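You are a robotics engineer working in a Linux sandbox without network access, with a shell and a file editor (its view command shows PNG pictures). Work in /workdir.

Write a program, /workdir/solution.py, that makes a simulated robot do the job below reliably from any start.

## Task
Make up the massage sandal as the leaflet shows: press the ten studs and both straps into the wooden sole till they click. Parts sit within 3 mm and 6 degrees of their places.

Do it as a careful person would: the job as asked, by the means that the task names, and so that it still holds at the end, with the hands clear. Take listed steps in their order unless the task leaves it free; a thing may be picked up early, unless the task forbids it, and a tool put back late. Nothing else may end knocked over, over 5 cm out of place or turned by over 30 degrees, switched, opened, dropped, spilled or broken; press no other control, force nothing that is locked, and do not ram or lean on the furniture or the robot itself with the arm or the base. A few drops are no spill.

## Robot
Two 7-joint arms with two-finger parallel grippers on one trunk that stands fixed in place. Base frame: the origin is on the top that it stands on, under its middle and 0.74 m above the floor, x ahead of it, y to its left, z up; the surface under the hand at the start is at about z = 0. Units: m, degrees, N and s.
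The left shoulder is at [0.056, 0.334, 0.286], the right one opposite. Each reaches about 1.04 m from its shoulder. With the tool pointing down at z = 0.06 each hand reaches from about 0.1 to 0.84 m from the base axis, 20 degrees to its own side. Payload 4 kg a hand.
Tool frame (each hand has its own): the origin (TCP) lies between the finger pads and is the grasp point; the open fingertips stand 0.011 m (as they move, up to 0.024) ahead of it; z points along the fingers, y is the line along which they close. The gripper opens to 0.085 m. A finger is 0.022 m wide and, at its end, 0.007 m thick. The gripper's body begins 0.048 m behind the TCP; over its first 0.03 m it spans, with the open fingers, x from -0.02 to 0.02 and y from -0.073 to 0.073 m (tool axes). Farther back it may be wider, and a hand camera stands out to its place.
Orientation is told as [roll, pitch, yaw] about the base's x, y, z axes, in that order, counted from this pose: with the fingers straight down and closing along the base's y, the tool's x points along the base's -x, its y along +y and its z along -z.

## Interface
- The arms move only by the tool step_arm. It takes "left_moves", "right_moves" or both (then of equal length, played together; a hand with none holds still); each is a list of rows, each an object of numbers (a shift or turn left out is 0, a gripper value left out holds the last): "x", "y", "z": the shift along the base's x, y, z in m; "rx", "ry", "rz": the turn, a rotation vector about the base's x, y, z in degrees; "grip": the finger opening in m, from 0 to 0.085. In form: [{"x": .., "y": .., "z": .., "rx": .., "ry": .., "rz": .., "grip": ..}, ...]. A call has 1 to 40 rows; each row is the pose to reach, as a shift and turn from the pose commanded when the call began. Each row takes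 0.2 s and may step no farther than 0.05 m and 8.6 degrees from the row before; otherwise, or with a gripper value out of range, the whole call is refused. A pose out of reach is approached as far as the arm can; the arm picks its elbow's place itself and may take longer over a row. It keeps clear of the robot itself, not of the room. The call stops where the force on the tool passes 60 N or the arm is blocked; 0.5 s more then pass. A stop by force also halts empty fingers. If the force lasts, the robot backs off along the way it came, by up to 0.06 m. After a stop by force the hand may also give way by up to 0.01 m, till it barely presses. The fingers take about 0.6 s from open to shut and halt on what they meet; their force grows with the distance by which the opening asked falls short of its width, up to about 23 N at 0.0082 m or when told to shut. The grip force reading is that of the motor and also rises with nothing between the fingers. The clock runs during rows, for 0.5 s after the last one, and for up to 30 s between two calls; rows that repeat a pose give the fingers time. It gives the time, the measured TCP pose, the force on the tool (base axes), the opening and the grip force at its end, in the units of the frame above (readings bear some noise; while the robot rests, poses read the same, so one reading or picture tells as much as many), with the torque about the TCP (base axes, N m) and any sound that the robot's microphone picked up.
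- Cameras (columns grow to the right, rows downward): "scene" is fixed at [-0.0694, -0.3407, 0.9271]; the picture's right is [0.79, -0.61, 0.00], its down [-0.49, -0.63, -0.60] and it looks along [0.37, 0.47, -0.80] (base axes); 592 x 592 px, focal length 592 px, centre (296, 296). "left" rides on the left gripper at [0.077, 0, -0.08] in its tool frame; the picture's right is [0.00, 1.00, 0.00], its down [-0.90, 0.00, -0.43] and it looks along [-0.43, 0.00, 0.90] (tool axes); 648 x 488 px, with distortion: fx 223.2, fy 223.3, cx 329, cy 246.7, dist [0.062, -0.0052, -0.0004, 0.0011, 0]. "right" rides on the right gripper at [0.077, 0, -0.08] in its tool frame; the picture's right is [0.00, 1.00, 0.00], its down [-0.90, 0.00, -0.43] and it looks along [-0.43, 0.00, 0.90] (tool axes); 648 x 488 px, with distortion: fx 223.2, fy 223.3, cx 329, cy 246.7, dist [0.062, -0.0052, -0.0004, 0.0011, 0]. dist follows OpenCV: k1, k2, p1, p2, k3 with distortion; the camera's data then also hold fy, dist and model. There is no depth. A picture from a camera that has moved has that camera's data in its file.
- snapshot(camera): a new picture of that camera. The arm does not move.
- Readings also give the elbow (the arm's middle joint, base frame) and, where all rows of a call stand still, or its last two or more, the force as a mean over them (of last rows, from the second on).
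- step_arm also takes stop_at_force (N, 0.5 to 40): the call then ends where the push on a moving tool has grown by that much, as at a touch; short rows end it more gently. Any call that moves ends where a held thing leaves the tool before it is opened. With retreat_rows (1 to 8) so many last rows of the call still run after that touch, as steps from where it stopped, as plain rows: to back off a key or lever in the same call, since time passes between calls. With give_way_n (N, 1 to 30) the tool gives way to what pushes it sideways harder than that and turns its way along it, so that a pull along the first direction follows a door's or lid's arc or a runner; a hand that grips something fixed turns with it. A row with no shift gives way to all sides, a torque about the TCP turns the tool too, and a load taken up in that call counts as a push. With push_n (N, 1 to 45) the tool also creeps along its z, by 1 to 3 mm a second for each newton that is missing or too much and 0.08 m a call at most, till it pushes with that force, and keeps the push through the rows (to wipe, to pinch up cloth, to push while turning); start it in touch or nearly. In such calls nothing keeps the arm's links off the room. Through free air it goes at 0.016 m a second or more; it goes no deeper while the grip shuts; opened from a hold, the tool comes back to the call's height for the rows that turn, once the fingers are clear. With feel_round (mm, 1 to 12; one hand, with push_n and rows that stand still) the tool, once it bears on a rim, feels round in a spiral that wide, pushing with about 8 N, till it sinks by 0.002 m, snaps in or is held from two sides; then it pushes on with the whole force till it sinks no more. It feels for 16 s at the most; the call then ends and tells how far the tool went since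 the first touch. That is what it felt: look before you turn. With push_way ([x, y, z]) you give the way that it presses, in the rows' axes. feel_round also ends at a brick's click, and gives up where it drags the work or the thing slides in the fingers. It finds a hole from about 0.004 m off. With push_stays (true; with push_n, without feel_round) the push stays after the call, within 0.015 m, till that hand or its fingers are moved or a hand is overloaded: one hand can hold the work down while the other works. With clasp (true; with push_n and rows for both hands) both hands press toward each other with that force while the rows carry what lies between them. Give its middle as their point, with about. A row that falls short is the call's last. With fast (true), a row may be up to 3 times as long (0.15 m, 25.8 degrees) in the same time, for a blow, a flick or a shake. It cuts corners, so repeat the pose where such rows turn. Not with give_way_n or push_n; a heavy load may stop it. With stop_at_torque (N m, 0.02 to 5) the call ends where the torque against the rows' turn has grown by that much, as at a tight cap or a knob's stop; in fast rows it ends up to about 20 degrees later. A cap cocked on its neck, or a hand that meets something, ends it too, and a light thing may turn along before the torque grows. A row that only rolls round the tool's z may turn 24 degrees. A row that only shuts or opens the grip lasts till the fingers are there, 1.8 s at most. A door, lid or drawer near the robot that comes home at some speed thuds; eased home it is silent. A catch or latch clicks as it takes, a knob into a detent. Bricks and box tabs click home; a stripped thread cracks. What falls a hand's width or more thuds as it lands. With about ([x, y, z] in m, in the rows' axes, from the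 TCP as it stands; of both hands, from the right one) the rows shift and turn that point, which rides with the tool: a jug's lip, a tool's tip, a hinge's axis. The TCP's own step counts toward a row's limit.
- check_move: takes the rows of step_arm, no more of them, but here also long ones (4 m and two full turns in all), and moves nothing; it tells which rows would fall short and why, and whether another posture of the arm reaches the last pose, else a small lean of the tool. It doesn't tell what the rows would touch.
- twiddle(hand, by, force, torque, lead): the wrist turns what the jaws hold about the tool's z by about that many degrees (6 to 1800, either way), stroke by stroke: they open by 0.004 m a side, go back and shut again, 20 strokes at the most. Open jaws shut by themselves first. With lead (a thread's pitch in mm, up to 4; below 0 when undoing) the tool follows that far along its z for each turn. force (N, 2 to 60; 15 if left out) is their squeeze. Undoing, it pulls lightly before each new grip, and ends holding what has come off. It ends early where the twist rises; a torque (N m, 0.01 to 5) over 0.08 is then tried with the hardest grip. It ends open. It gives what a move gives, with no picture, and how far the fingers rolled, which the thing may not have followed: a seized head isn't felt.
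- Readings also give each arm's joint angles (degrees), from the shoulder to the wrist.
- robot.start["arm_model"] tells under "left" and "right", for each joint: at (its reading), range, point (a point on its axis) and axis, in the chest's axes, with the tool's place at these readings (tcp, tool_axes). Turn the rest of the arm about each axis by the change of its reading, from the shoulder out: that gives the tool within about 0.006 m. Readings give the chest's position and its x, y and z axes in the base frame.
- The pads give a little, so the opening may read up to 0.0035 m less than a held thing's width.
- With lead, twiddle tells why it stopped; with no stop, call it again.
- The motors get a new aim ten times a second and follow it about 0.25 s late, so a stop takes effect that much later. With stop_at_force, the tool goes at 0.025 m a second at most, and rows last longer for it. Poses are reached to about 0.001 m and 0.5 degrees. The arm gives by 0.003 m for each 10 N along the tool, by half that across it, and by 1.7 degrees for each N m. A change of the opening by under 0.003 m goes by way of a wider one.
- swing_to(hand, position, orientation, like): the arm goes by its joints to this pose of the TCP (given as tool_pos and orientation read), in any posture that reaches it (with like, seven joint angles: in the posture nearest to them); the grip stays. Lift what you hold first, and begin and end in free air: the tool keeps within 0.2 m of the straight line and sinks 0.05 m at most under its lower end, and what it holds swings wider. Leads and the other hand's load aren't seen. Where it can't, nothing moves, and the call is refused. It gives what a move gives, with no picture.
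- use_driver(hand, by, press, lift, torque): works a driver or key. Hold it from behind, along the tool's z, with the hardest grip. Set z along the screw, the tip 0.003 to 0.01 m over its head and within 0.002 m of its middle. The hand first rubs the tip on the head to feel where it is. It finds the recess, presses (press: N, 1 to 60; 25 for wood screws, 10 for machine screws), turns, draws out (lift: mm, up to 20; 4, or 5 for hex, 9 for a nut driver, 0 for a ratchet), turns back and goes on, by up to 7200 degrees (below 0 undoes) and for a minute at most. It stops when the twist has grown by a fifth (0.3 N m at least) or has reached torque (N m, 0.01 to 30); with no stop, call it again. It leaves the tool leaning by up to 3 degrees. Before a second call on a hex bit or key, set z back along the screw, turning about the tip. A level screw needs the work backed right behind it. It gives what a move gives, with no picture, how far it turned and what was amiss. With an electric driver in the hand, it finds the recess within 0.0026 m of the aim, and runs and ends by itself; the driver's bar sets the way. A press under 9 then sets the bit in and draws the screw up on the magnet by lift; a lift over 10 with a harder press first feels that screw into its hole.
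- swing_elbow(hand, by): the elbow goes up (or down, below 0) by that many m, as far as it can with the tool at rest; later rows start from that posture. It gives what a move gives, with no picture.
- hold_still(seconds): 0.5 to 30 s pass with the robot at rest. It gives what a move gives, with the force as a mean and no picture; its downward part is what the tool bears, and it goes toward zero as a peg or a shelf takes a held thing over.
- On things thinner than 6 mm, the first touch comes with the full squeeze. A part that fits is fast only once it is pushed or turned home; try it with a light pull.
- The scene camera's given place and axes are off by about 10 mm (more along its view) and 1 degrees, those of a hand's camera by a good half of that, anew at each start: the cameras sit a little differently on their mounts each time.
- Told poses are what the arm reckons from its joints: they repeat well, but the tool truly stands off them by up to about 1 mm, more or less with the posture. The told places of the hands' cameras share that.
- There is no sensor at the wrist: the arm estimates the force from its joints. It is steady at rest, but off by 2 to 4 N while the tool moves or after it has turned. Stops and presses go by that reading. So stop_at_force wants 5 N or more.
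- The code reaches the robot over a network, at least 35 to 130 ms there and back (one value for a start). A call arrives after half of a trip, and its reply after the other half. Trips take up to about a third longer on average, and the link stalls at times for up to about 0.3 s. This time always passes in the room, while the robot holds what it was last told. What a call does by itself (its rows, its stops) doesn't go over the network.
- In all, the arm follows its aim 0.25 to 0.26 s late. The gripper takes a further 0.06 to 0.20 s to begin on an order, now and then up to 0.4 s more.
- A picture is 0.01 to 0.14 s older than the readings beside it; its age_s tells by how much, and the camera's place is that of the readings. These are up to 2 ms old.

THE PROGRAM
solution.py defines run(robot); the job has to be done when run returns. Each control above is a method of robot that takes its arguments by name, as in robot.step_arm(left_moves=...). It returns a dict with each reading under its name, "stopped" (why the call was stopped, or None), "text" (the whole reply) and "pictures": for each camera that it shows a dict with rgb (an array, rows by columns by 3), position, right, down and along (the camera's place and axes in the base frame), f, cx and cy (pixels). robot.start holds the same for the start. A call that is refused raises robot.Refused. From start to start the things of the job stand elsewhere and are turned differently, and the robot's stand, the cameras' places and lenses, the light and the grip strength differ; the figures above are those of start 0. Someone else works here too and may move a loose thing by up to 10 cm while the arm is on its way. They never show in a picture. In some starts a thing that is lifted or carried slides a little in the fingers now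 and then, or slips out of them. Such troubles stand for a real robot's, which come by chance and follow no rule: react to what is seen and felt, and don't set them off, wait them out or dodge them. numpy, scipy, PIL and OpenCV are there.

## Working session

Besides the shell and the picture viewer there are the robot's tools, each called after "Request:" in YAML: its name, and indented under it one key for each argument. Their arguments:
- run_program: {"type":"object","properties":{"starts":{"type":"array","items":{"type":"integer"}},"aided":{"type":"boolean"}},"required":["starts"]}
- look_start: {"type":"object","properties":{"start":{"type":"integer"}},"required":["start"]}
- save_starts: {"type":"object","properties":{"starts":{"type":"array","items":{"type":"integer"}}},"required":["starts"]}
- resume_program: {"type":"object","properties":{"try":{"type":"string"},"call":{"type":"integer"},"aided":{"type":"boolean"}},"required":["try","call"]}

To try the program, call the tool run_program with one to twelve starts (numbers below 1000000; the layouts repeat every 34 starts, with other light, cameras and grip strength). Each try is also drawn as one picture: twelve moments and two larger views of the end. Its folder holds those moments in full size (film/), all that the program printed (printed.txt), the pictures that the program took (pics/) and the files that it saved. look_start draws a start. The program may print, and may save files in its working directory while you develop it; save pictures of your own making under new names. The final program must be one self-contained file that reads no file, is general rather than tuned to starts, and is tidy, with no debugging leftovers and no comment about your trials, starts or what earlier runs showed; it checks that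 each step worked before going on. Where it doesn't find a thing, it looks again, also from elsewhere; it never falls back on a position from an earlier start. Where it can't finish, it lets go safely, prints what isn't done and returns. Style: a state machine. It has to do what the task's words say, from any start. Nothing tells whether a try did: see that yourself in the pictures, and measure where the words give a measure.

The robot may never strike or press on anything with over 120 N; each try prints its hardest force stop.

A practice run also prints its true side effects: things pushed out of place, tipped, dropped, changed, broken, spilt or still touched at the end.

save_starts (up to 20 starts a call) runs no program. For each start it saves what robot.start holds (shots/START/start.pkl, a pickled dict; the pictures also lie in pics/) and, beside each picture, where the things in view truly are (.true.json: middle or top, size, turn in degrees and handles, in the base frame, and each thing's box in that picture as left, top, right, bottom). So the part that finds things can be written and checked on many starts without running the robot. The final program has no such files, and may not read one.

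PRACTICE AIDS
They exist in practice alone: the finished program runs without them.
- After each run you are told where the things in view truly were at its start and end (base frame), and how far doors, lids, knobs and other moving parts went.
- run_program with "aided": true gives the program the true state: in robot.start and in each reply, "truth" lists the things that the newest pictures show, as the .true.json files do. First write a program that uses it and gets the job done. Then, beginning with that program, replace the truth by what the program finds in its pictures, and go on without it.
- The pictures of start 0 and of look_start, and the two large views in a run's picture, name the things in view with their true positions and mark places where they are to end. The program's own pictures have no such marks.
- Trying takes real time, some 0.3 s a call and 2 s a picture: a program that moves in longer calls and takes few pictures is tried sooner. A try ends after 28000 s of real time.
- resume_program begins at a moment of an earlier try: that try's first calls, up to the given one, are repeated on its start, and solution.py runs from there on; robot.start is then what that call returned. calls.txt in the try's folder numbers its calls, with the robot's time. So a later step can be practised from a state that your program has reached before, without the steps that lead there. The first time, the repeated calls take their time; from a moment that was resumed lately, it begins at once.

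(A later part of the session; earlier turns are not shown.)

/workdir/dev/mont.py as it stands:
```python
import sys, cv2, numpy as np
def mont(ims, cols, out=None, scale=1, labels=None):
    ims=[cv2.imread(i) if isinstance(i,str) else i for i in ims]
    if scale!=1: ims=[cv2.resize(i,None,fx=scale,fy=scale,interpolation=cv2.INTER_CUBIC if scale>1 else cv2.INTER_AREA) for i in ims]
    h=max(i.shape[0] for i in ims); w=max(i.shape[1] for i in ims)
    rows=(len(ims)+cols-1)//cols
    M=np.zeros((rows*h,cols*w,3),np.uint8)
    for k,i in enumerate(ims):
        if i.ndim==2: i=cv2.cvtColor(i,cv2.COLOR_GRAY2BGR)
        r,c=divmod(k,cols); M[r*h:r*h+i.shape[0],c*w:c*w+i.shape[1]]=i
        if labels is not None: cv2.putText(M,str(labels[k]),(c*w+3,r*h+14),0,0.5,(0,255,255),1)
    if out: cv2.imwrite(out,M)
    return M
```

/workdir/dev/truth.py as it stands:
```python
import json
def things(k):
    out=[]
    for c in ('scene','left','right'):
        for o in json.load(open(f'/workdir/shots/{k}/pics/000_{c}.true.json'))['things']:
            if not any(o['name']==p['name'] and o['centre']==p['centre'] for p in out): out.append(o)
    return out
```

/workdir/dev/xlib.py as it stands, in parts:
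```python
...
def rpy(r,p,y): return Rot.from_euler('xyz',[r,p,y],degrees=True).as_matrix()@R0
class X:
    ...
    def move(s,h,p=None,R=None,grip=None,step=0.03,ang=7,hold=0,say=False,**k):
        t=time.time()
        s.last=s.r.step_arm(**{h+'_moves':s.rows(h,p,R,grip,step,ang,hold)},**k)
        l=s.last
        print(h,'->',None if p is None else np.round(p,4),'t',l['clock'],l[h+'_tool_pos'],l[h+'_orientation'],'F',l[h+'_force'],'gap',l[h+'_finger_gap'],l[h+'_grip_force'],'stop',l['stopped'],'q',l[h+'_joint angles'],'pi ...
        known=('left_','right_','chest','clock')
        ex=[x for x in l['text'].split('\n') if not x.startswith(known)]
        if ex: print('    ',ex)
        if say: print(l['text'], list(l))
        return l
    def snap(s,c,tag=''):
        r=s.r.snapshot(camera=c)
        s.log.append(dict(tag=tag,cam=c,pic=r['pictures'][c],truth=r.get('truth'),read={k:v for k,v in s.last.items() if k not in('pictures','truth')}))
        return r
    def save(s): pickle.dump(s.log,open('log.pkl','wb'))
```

View /workdir/v/a.png

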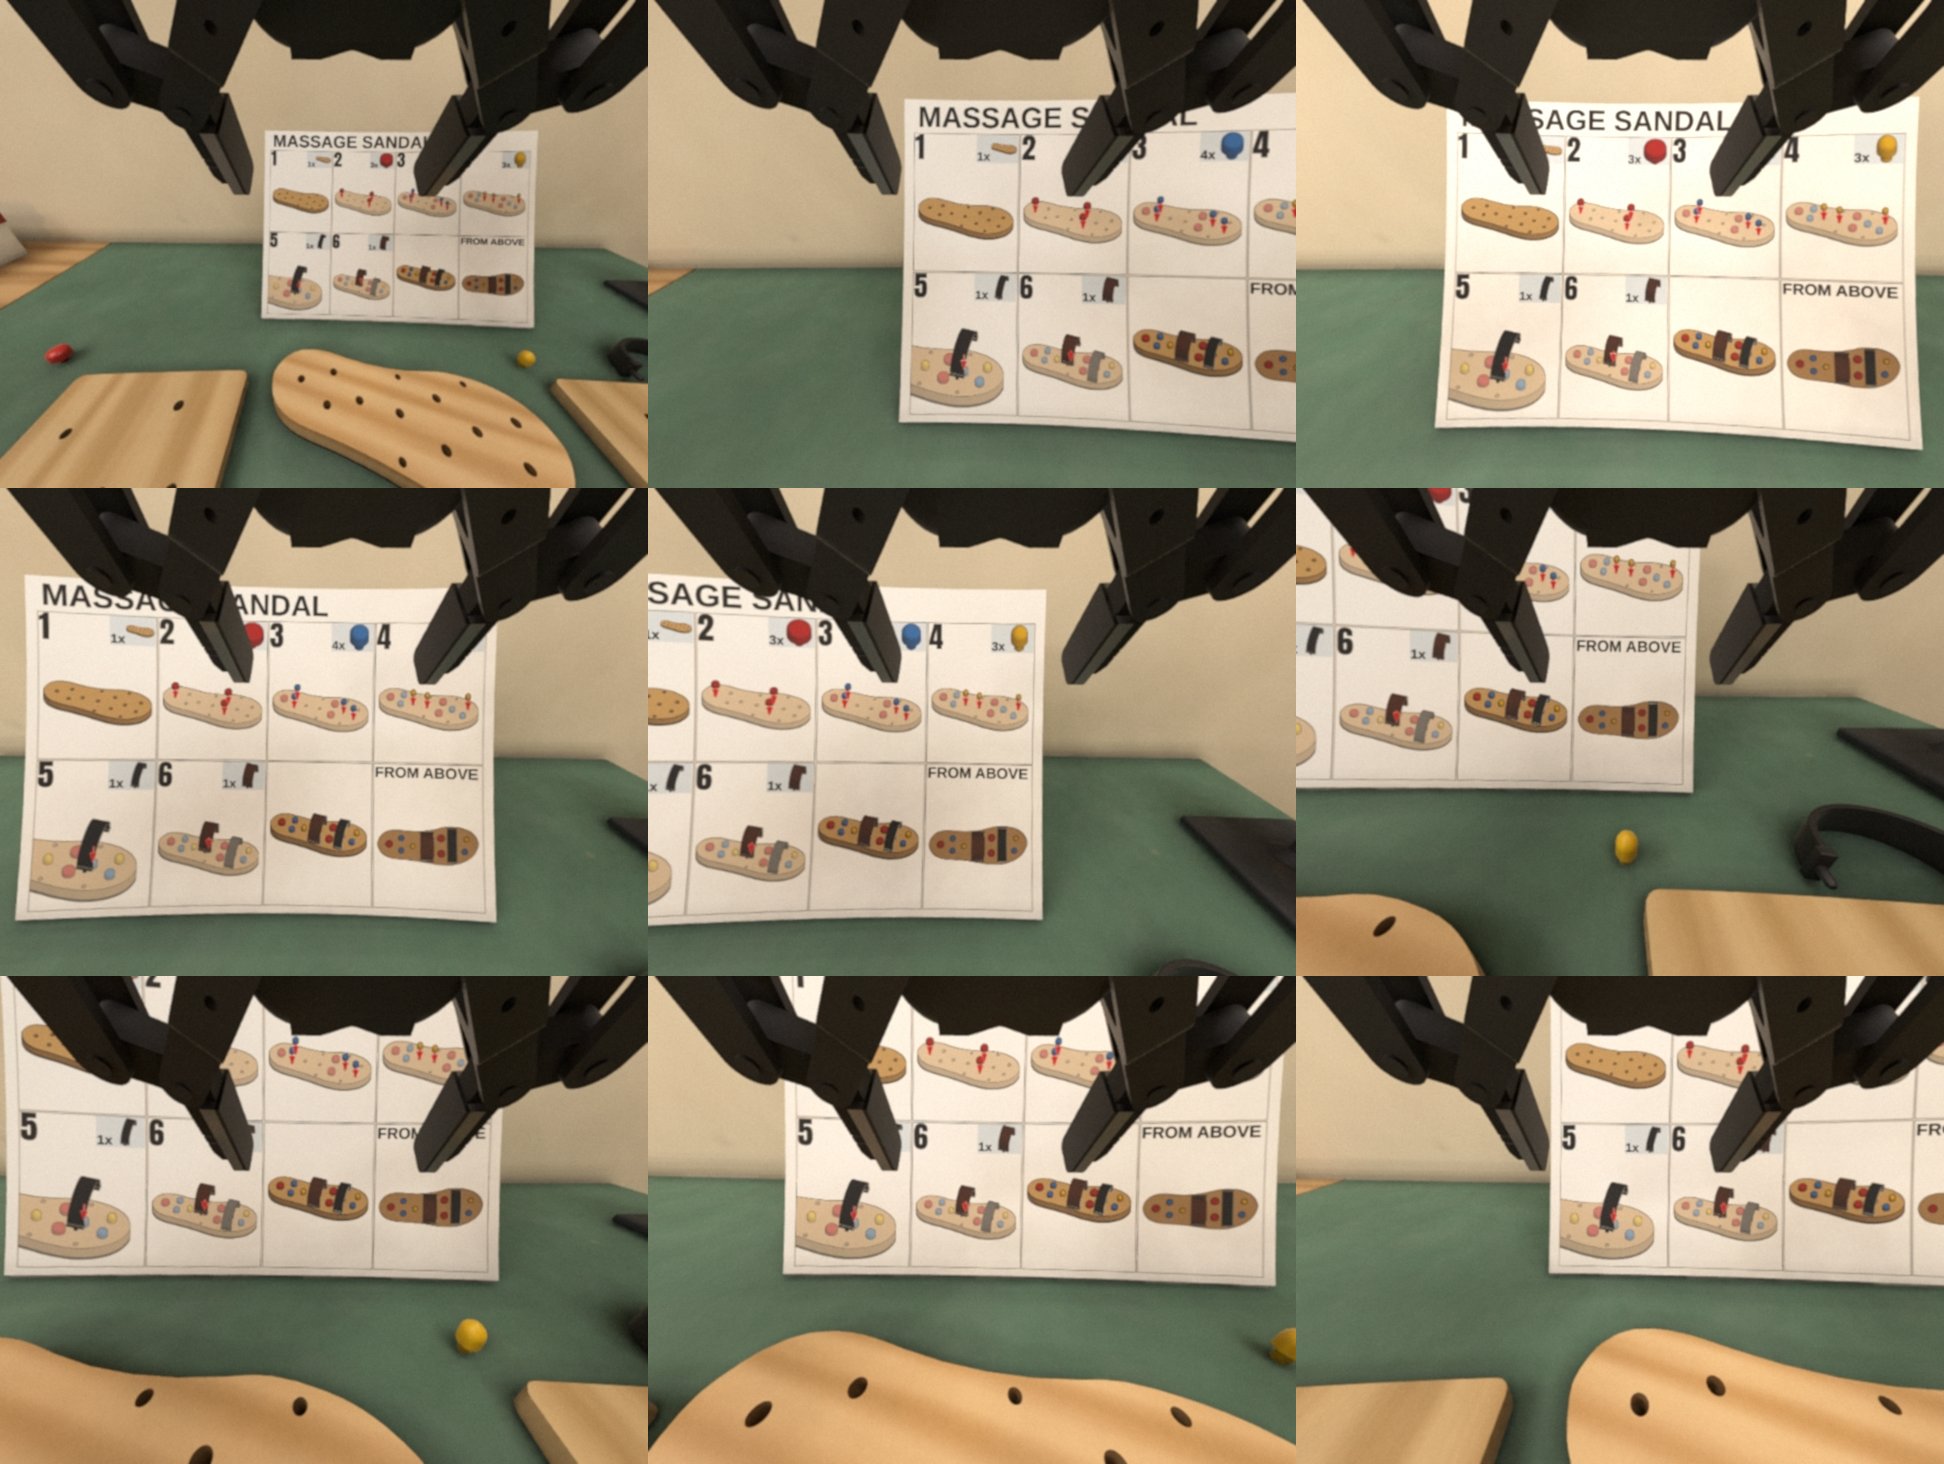

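View /workdir/v/b.png

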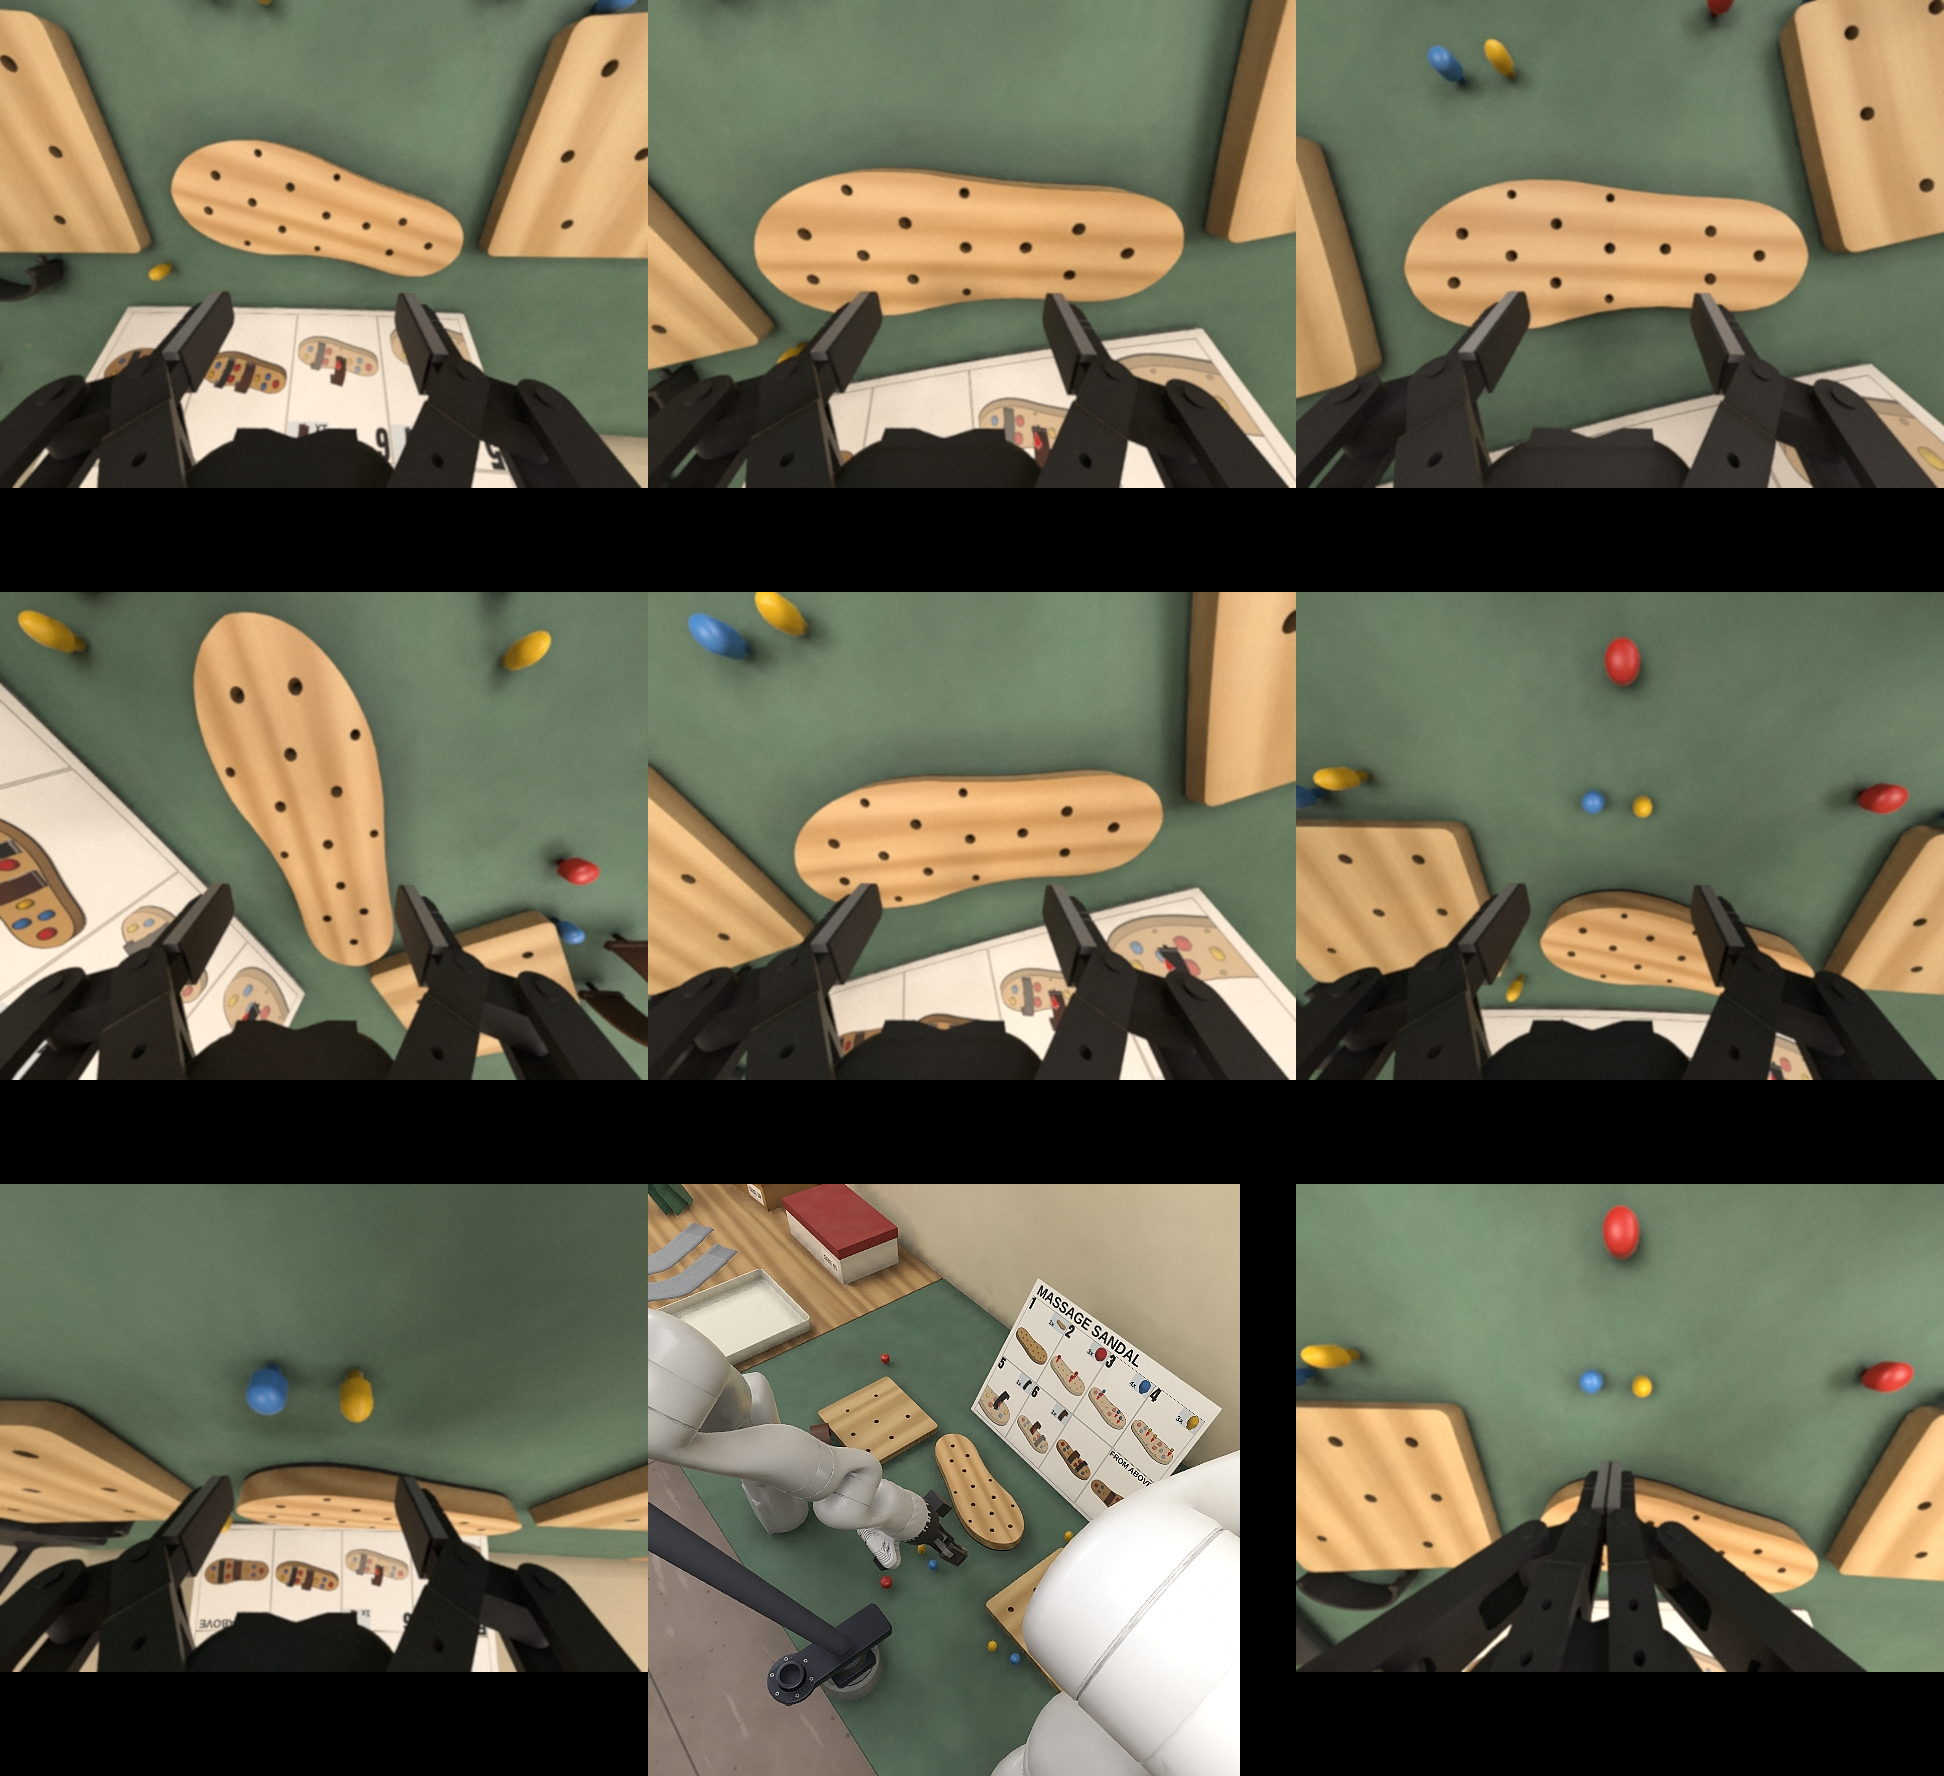

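```bash
cd /workdir; cat > dev/cam.py <<'E'
import numpy as np, cv2
def KD(p): return np.array([[p['f'],0,p['cx']],[0,p.get('fy',p['f']),p['cy']],[0,0,1.]]), np.array(p.get('dist',np.zeros(5)),float)
def Rc(p): return np.array([p['right'],p['down'],p['along']]).T
def proj(p,X):
    K,D=KD(p); Y=(np.atleast_2d(X)-p['position'])@Rc(p)
    return cv2.projectPoints(Y.reshape(-1,1,3),np.zeros(3),np.zeros(3),K,D)[0].reshape(-1,2)
def rays(p,uv):
    K,D=KD(p); n=cv2.undistortPointsIter(np.array(uv,float).reshape(-1,1,2),K,D,None,None,(3,50,1e-9)).reshape(-1,2)
    d=np.c_[n,np.ones(len(n))]@Rc(p).T
    return d/np.linalg.norm(d,axis=1)[:,None]
def onz(p,uv,z):
    d=rays(p,uv); return p['position']+d*((z-p['position'][2])/d[:,2])[:,None]
E
python3 - <<'E'
import sys; sys.path.insert(0,'dev')
from mont import *; from cam import *; from truth import *
import pickle
L=pickle.load(open('runs/003_start0/log.pkl','rb'))
a=L[3]['pic']['rgb'][::-1,::-1,::-1]
top=cv2.resize(a[180:260,150:490],None,fx=5,fy=5,interpolation=cv2.INTER_CUBIC)
bot=cv2.resize(a[315:400,150:490],None,fx=5,fy=5,interpolation=cv2.INTER_CUBIC)
cv2.imwrite('v/a.png',np.vstack([top,bot]))
ims=[];lab=[]
for k in range(34):
    s=pickle.load(open(f'shots/{k}/start.pkl','rb'))
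    if k<12: print(k,[(c,s['pictures'][c]['rgb'].shape,s['pictures'][c]['f'],s['pictures'][c]['cx'],s['pictures'][c].get('model'),list(s['pictures'][c]['dist'].round(3).tolist()),(s['pictures'][c]['position']-s[c+'_tool_pos']).round(3).tolist(),s['pictures'][c]['along'].round(2).tolist()) for c in ('left',)], s['left_tool_pos'],s['right_tool_pos'],s['chest position'],s['arm_model']['left']['point'][0])
    lf=[o for o in things(k) if 'leaf' in o['name']]
    if not lf: continue
    lf=lf[0]; y=np.radians(lf['yaw']); ex=np.array([np.cos(y),np.sin(y),0]); ey=np.array([-np.sin(y),np.cos(y),0])
    o=np.array(lf['centre'])*[1,1,0]-ey*0.0965; up=ey*np.sin(np.radians(35))+np.array([0,0,np.cos(np.radians(35))])
    U,V=np.meshgrid(np.arange(-0.0,0.22,0.0008),np.arange(0.12,0.03,-0.0008))
    X=o+U[...,None]*ex+V[...,None]*up
    p=s['pictures']['right']; uv=proj(p,X.reshape(-1,3)).reshape(*U.shape,2).astype(np.float32)
    ims.append(cv2.remap(p['rgb'][:,:,::-1].copy(),uv,None,cv2.INTER_CUBIC)); lab.append(k)
mont(ims,6,'v/b.png',labels=lab)
E
```

```text
0 [('left', (488, 648, 3), 223.2, 329.0, 'radial', [0.062, -0.005, -0.0, 0.001, 0.0], [-0.077, -0.0, 0.08], [0.43, 0.0, -0.9])] [0.4544, 0.2986, 0.2703] [0.4504, -0.0922, 0.2771] [-0.0001, -0.0002, 0.2857] [0.06, 0.33, -0.1283]
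1 [('left', (488, 648, 3), 223.2, 329.0, 'radial', [0.062, -0.005, -0.0, 0.001, 0.0], [-0.076, -0.0, 0.08], [0.43, 0.0, -0.9])] [0.3727, 0.269, 0.3446] [0.3678, -0.0792, 0.3496] [-0.0, 0.0001, 0.2857] [0.06, 0.33, -0.1283]
2 [('left', (488, 648, 3), 223.2, 329.0, 'radial', [0.062, -0.005, -0.0, 0.001, 0.0], [-0.077, 0.0, 0.08], [0.43, 0.0, -0.9])] [0.4803, 0.3865, 0.3012] [0.3761, -0.0105, 0.2785] [-0.0001, 0.0, 0.286] [0.06, 0.33, -0.1283]
3 [('left', (488, 648, 3), 223.2, 329.0, 'radial', [0.062, -0.005, -0.0, 0.001, 0.0], [-0.077, 0.0, 0.08], [0.43, -0.0, -0.9])] [0.4408, 0.1299, 0.2729] [0.4261, -0.1735, 0.3003] [0.0001, 0.0003, 0.2859] [0.06, 0.33, -0.1283]
4 [('left', (488, 648, 3), 223.2, 329.0, 'radial', [0.062, -0.005, -0.0, 0.001, 0.0], [-0.077, -0.0, 0.08], [0.43, 0.0, -0.9])] [0.4982, 0.4481, 0.2749] [0.4988, -0.3353, 0.2749] [0.0001, 0.0001, 0.2858] [0.06, 0.33, -0.1283]
5 [('left', (488, 648, 3), 223.2, 329.0, 'radial', [0.062, -0.005, -0.0, 0.001, 0.0], [-0.077, 0.0, 0.08], [0.43, 0.0, -0.9])] [0.4443, 0.3134, 0.3535] [0.3728, -0.0467, 0.3173] [-0.0, -0.0, 0.2859] [0.06, 0.33, -0.1283]
6 [('left', (488, 648, 3), 223.2, 329.0, 'radial', [0.062, -0.005, -0.0, 0.001, 0.0], [-0.077, 0.0, 0.081], [0.43, -0.0, -0.9])] [0.4517, 0.4347, 0.3375] [0.4551, -0.0671, 0.2618] [-0.0, 0.0, 0.2858] [0.06, 0.33, -0.1283]
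7 [('left', (488, 648, 3), 223.2, 329.0, 'radial', [0.062, -0.005, -0.0, 0.001, 0.0], [-0.077, 0.0, 0.08], [0.43, 0.0, -0.9])] [0.4746, 0.265, 0.256] [0.3642, -0.0943, 0.3385] [-0.0, 0.0, 0.2858] [0.06, 0.33, -0.1283]
8 [('left', (488, 648, 3), 223.2, 329.0, 'radial', [0.062, -0.005, -0.0, 0.001, 0.0], [-0.077, 0.0, 0.08], [0.43, -0.0, -0.9])] [0.4561, 0.5978, 0.2735] [0.3761, -0.0103, 0.3105] [-0.0, 0.0001, 0.2859] [0.06, 0.33, -0.1283]
9 [('left', (488, 648, 3), 223.2, 329.0, 'radial', [0.062, -0.005, -0.0, 0.001, 0.0], [-0.077, 0.0, 0.08], [0.43, -0.0, -0.9])] [0.4382, 0.4484, 0.2472] [0.3761, 0.0126, 0.2972] [-0.0002, 0.0, 0.2859] [0.06, 0.33, -0.1283]
10 [('left', (488, 648, 3), 223.2, 329.0, 'radial', [0.062, -0.005, -0.0, 0.001, 0.0], [-0.077, 0.0, 0.08], [0.43, -0.0, -0.9])] [0.4562, 0.2954, 0.2969] [0.4371, -0.1411, 0.3559] [-0.0, -0.0001, 0.2858] [0.06, 0.33, -0.1283]
11 [('left', (488, 648, 3), 223.2, 329.0, 'radial', [0.062, -0.005, -0.0, 0.001, 0.0], [-0.077, -0.0, 0.08], [0.43, -0.0, -0.9])] [0.5034, 0.3739, 0.3323] [0.4503, -0.0916, 0.2979] [-0.0001, 0.0002, 0.2858] [0.06, 0.33, -0.1283]
```

View /workdir/v/a.png

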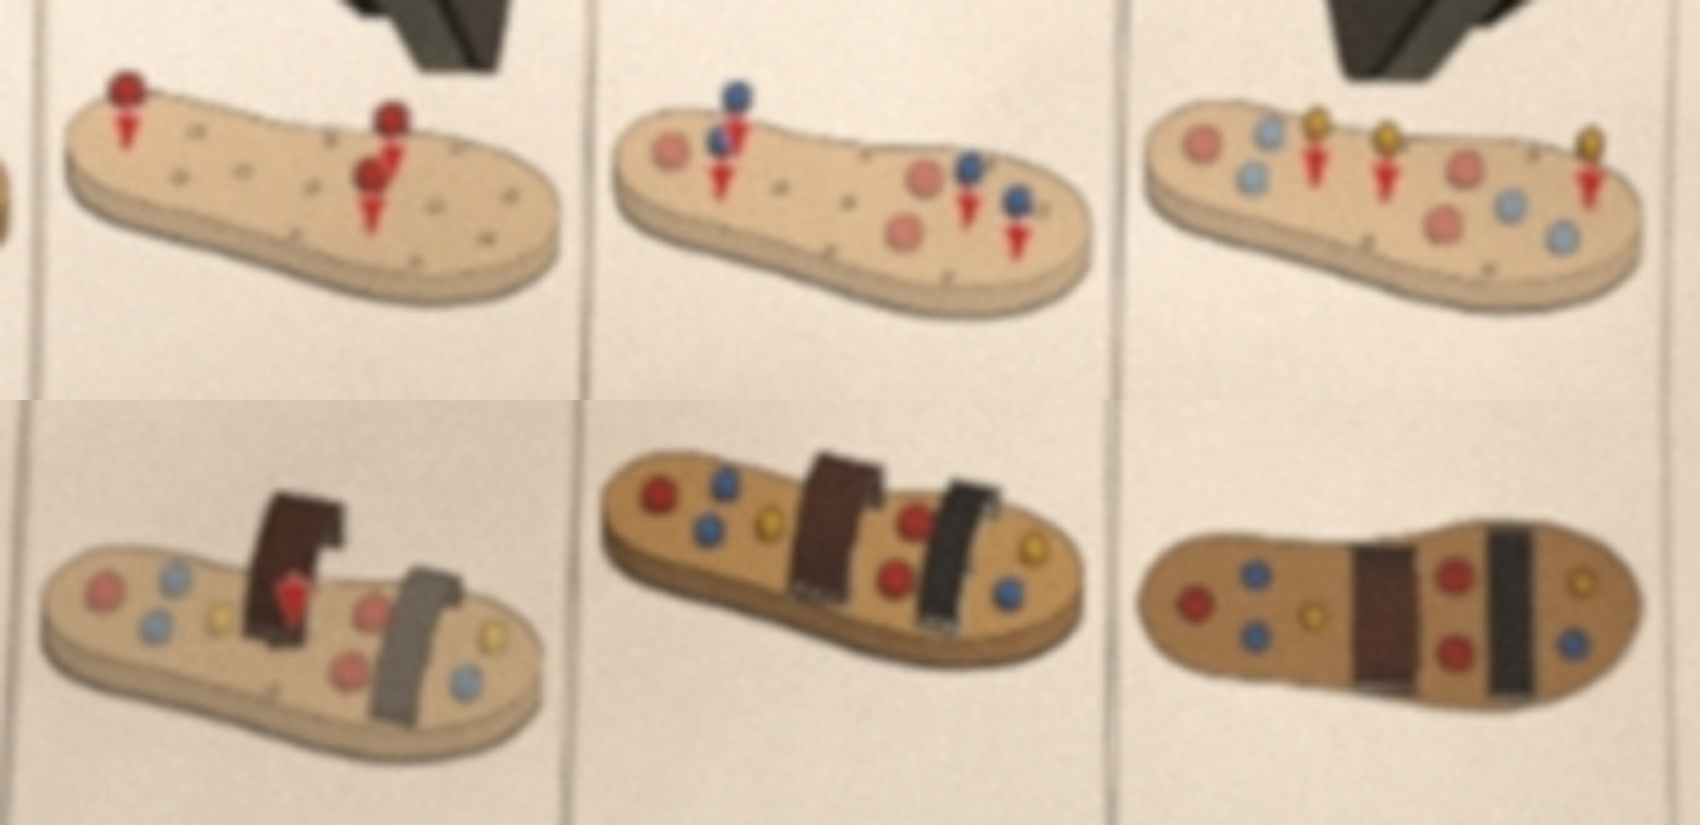

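View /workdir/v/b.png

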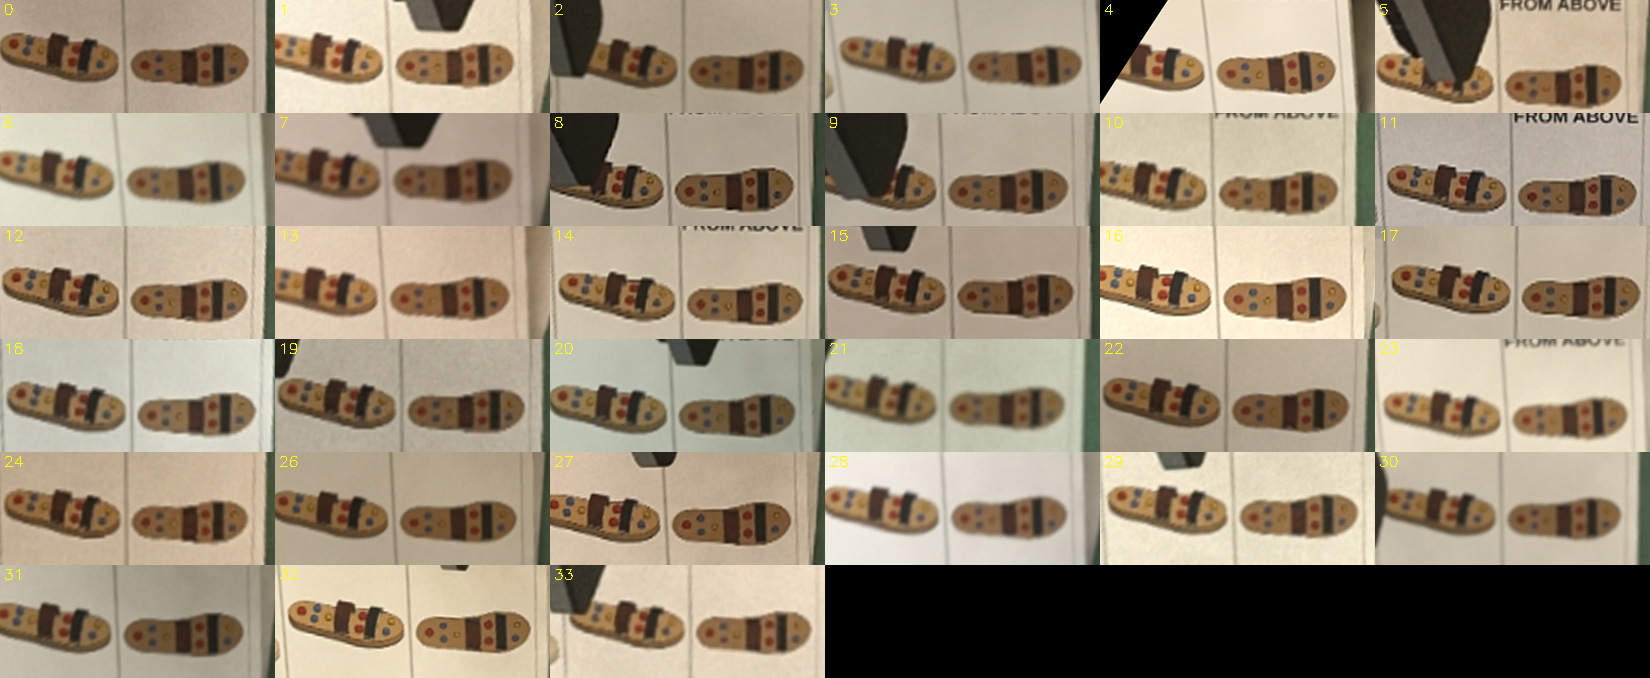

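View /workdir/runs/003_start0/film.png

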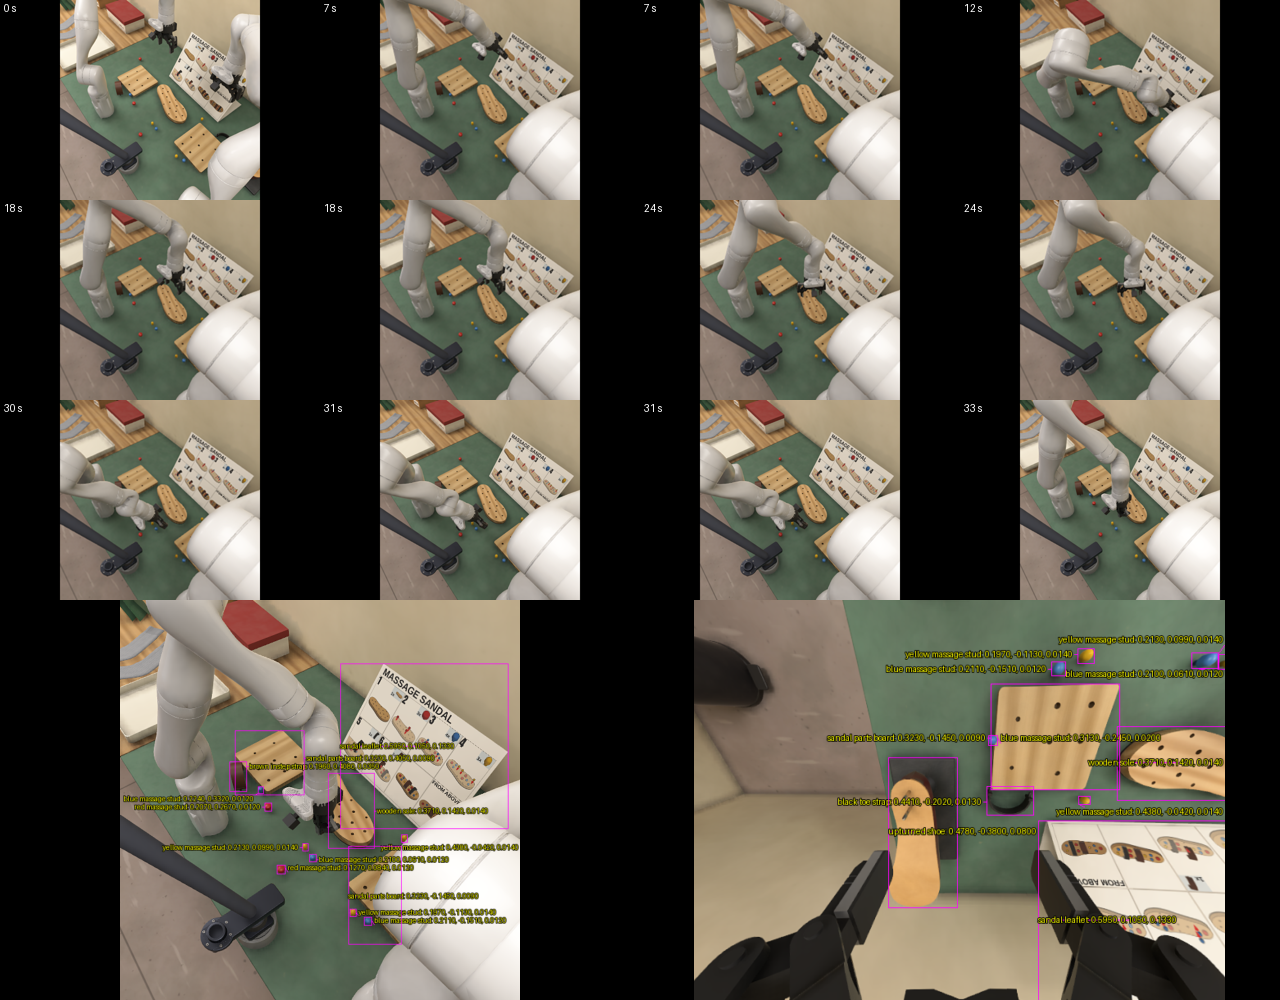

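```bash
cd /workdir; cat > dev/ba.py <<'E'
import sys; sys.path.insert(0,'dev')
from cam import *; from xlib import rpy
import pickle
from scipy.optimize import least_squares
from scipy.spatial.transform import Rotation as Rot
from scipy import ndimage as ndi
def holes(rgb):
    r=cv2.GaussianBlur(rgb[...,0].astype(np.float32),(0,0),0.7)
    bg=cv2.medianBlur(rgb,31).astype(np.float32)
    wood=(bg[...,0]>1.1*bg[...,1])&(bg[...,0]>1.45*bg[...,2])&(bg[...,0]>120)
    q=r/np.maximum(bg[...,0],1)
    n,lab,st,c=cv2.connectedComponentsWithStats((q<0.72).astype(np.uint8))
    out=[]
    for i in range(1,n):
        m=lab==i
        if 4<st[i,4]<400 and wood[m].all():
            m2=ndi.binary_dilation(m,iterations=1)
            w=np.clip((0.85-q)/0.35,0,1)*m2
            out.append(ndi.center_of_mass(w)[::-1]+(w.sum(),))
    return np.array(out).reshape(-1,3)
if __name__=='__main__':
    L=pickle.load(open('runs/003_start0/log.pkl','rb'))
    y=np.radians(-105); S=np.array([[np.cos(y),-np.sin(y)],[np.sin(y),np.cos(y)]]); c=np.array([0.371,0.142])
    p=L[9]['pic']; M=(onz(p,holes(p['rgb'])[:,:2],0.028)[:,:2]-c)@S; M=M[(abs(M[:,0])<0.14)&(abs(M[:,1])<0.06)]; M=M[np.argsort(M[:,0])]; print(len(M))
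    obs=[]
    for i in (0,9,10,11,12,13,14):
        p=L[i]['pic']; h=holes(p['rgb']); m=(onz(p,h[:,:2],0.028)[:,:2]-c)@S
        d=np.linalg.norm(m[:,None]-M[None],axis=2); ok=d.min(1)<0.012
        obs.append((p,h[ok,:2],d.argmin(1)[ok],h[ok,2])); print(i,ok.sum())
    def fix(p,v):
        q=dict(p); R=Rc(p); q['position']=p['position']+R@v[:3]; R=R@Rot.from_rotvec(v[3:6]).as_matrix(); q['right'],q['down'],q['along']=R.T; q['f']=p['f']*(1+v[6]); q['fy']=p['fy']*(1+v[6]); return q
    for wf,wz in ((1e4,1e5),(0,1e5),(1e4,0),(0,0)):
        def res(v):
            P=np.c_[v[8:].reshape(-1,2)@S.T+c,np.full(len(M),0.028+v[7])]
            return np.concatenate([(proj(fix(p,v),P[k])-uv).ravel() for p,uv,k,_ in obs]+[[v[6]*wf,v[7]*wz]])
        r=least_squares(res,np.r_[np.zeros(8),M.ravel()],x_scale=0.001,loss='soft_l1',f_scale=0.5)
        print('t',r.x[:3]*1000,'r',np.degrees(r.x[3:6]),'f',r.x[6],'dz',r.x[7]*1000,'rms',np.sqrt(np.mean(r.fun**2)))
        if wf and wz: print(np.round(r.x[8:].reshape(-1,2)*1000,1).tolist()); v=r.x
    for p,uv,k,a in obs:
        q=fix(p,v); m=(onz(q,uv,0.028)[:,:2]-c)@S-v[8:].reshape(-1,2)[k]
        J=np.abs(np.cross(onz(q,uv+[1,0],.028)-onz(q,uv,.028),onz(q,uv+[0,1],.028)-onz(q,uv,.028))[:,2])
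        print((m.mean(0)*1000).round(2),(m.std(0)*1000).round(2),np.round(np.sqrt(a*J*4/np.pi)[np.argsort(k)]*1000,1))
E
python3 dev/ba.py; python3 - <<'E'
import sys; sys.path.insert(0,'/workdir/dev')
from truth import *
import numpy as np
for k in range(34):
    t=things(k); lf=[o for o in t if 'leaf' in o['name']]; s=''
    for o in t:
        if 'stud' in o['name'] or 'strap' in o['name']:
            c=np.array(o['centre'][:2]); n=o['name'].split()[0]
            for nm,b in (('L',(0.06,0.33)),('R',(0.06,-0.33)),('P',(0,0))):
                d=np.linalg.norm(c-b)
                if d<0.135: s+=f' {n}-{nm}{d:.3f}({c[0]},{c[1]}'+(f',{o["yaw"]:.0f})' if 'strap' in o['name'] else ')')
            if lf:
                y=np.radians(lf[0]['yaw']); e=c-lf[0]['centre'][:2]; u=e@[np.cos(y),np.sin(y)]; v=e@[-np.sin(y),np.cos(y)]
                d=np.hypot(max(abs(u)-0.21,0),max(abs(v)-0.0965,0))
                if d<0.055: s+=f' {n}-leaf{d:.3f}'
            if c[1]<-0.2 and c[0]>0.3: s+=f' {n}-shoe({c[0]},{c[1]})'
    print(k,s)
E
```

```text
14
0 13
9 14
10 13
11 13
12 14
13 14
14 9
t [ 8.34148564  0.34526646 -2.54300437] r [ 0.24491432 -0.35603748 -0.65254881] f 1.1454409549517524e-08 dz -6.643086579297326e-05 rms 0.2954651786814019
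[[-106.3, -1.7], [-72.5, 15.6], [-72.2, -18.3], [-40.4, -5.2], [-0.3, -40.8], [-0.7, 31.1], [-0.5, -5.0], [37.5, -21.5], [37.3, 20.2], [68.6, -41.4], [68.3, 1.5], [68.1, 44.2], [101.3, -13.3], [106.1, 20.7]]
t [ 8.34263253  0.3458932  -2.55845184] r [ 0.24491103 -0.35648366 -0.6524127 ] f 7.820664401571671e-05 dz -6.626152212881201e-05 rms 0.29538307605269654
t [ 8.37903361  0.36656635 -2.42051848] r [ 0.27617702 -0.36165335 -0.6419458 ] f -3.426244175126993e-08 dz -0.21613314581097395 rms 0.29414442459934254
t [ 8.37593919  0.36480373 -2.37288869] r [ 0.27641455 -0.36037288 -0.64226809] f -0.00023643770818863882 dz -0.21771850828813238 rms 0.2943811211548282
[-0.05 -0.05] [0.04 0.04] [7.4 7.9 7.9 7.5 6.2 5.1 7.5 8.1 7.3 7.7 5.  7.9 7.4]
[0.11 0.09] [0.05 0.1 ] [7.6 8.1 7.8 7.6 6.  5.4 7.6 8.  7.4 6.  7.7 5.4 7.9 7.4]
[-0.44  0.11] [0.13 0.17] [8.  8.3 8.1 8.  6.3 6.  7.9 8.1 7.7 6.2 7.8 8.  7.7]
[0.44 0.06] [0.09 0.07] [7.9 8.2 8.  8.  6.3 6.1 8.  8.1 7.9 6.1 7.9 8.  7.9]
[-0.09  0.01] [0.18 0.07] [7.6 8.3 8.  7.8 6.1 6.  7.9 8.1 7.8 6.3 8.  6.1 8.2 8. ]
[ 0.05 -0.18] [0.04 0.1 ] [7.9 8.3 8.  7.8 6.2 5.7 7.8 8.1 7.5 6.1 7.7 5.4 7.8 7.5]
[-0.16 -0.18] [0.05 0.11] [4.2 6.9 8.1 6.9 5.5 7.1 4.3 7.4 6.9]
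0  blue-shoe(0.313,-0.245) black-shoe(0.441,-0.202)
1  red-L0.124(0.132,0.229) red-leaf0.052
2  yellow-shoe(0.334,-0.202)
3  red-leaf0.042 blue-leaf0.041 blue-shoe(0.346,-0.276) yellow-shoe(0.308,-0.245)
4  red-shoe(0.439,-0.279) yellow-P0.103(0.103,-0.007) brown-L0.086(0.14,0.361,177) black-R0.120(0.135,-0.236,-164)
5  red-leaf0.044 yellow-shoe(0.443,-0.211)
6  blue-leaf0.042
7  blue-leaf0.054 brown-L0.120(0.169,0.381,81)
8  brown-L0.113(0.173,0.338,-54)
9  brown-L0.099(0.145,0.381,178)
10  blue-L0.109(0.068,0.439) yellow-leaf0.047 yellow-shoe(0.411,-0.27)
11  blue-P0.132(0.129,0.03) yellow-leaf0.028 blue-leaf0.050
12  blue-shoe(0.371,-0.213)
13  brown-L0.097(0.155,0.311,-22)
14  red-leaf0.040
15  blue-shoe(0.406,-0.223) yellow-L0.124(0.174,0.282) red-leaf0.038
16  red-leaf0.052 yellow-leaf0.054
17  black-shoe(0.336,-0.224)
18  red-leaf0.037 yellow-leaf0.043 black-shoe(0.463,-0.219)
19  black-shoe(0.374,-0.219)
20  yellow-leaf0.046 blue-shoe(0.312,-0.237)
21  blue-L0.132(0.175,0.265)
22 
23  blue-leaf0.049 black-shoe(0.42,-0.252)
24  red-shoe(0.318,-0.241) blue-L0.086(0.144,0.348) red-leaf0.051
25 
26  red-shoe(0.369,-0.201) blue-leaf0.033 brown-L0.109(0.129,0.414,-91)
27  blue-shoe(0.433,-0.21)
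28 
29  red-L0.087(0.136,0.372)
30  yellow-P0.095(0.095,-0.005) blue-leaf0.051 blue-L0.107(0.064,0.437)
31  blue-L0.105(0.164,0.319) red-leaf0.038 brown-L0.129(0.159,0.248,71)
32  blue-L0.100(0.16,0.333) blue-shoe(0.318,-0.232) red-L0.111(0.155,0.273)
33  red-L0.099(0.157,0.309)
```

```bash
cd /workdir; cat >> dev/xlib.py <<'E'
    def swing(s,h,p,o,like=None):
        t=time.time()
        try: l=s.last=s.r.swing_to(hand=h,position=list(map(float,p)),orientation=list(map(float,o)),**({'like':like} if like else {}))
        except s.r.Refused as e: print('REFUSED',e); return
        print(h,'swing',np.round(p,4),'t',l['clock'],l[h+'_tool_pos'],l[h+'_orientation'],'stop',l['stopped'],'q',l[h+'_joint angles'],'%.1fs'%(time.time()-t))
        ex=[x for x in l['text'].split('\n') if not x.startswith(('left_','right_','chest','clock')) and 'joints allow' not in x]
        if ex: print('    ',ex)
E
sed -i "s/if not x.startswith(known)\]/if not x.startswith(known) and 'joints allow' not in x]/; s/,'q',l\[h+'_joint angles'\],'pics',list(l\['pictures'\]),/,/" dev/xlib.py
cat > dev/e2.py <<'E'
M=np.array([[-106.3, -1.7], [-72.5, 15.6], [-72.2, -18.3], [-40.4, -5.2], [-0.3, -40.8], [-0.7, 31.1], [-0.5, -5.0], [37.5, -21.5], [37.3, 20.2], [68.6, -41.4], [68.3, 1.5], [68.1, 44.2], [101.3, -13.3], [106.1, 20.7]])/1000
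y=np.radians(-105); S=np.array([[np.cos(y),-np.sin(y)],[np.sin(y),np.cos(y)]]); H=M@S.T+[0.371,0.142]
def run(robot):
    x=X(robot); h='left'
    x.swing('right',[0.35,-0.3,0.35],[0,0,-40],[5,10,0,100,0,70,130])
    x.swing(h,[0.127,0.084,0.12],[0,0,0],[75,20,0,120,0,40,105])
    R=rpy(0,0,0); R2=rpy(0,0,20)
    def pick(p):
        x.move(h,[*p,0.1],R,grip=0.034); x.move(h,[*p,0.06],R); x.snap(h)
        x.move(h,[*p,0.036],R,step=0.01); x.move(h,grip=0.0); x.snap(h)
        x.move(h,[*p,0.1],R); x.snap(h)
    def over(q):
        x.move(h,[*q,0.1],R2); x.move(h,[*q,0.07],R2);  x.move(h,[*q,0.068],R2); x.snap(h)
    def leave(q):
        x.move(h,grip=0.028); x.move(h,[*q,0.1],R2); r=x.snap(h)
        print([(o['name'],o['centre'],o['tilt']) for o in r['truth'] if np.hypot(*(np.array(o['centre'][:2])-q))<0.01 or 'sole' in o['name']])
    pick([0.127,0.084]); q=H[0]; over(q)
    for z in (0.064,0.062,0.060,0.058,0.056,0.054,0.052,0.050,0.048): x.move(h,[*q,z],R2,hold=2)
    leave(q)
    pick([0.21,0.061]); q=H[1]+[0.002,0]; over(q)
    x.move(h,[*q,0.05],R2,step=0.002,stop_at_force=6)
    x.move(h,hold=2,push_n=20,feel_round=4)
    leave(q)
    pick([0.213,0.099]); q=H[3]+[0.001,0]; over(q)
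    x.move(h,[*q,0.059],R2,step=0.002,stop_at_force=6)
    leave(q)
    x.move(h,[*q,0.08],R2,grip=0.0,hold=2)
    x.move(h,hold=4,push_n=20)
    leave(q)
    x.save()
E
cat dev/xlib.py dev/e2.py > solution.py
```

```text
(no output)
```

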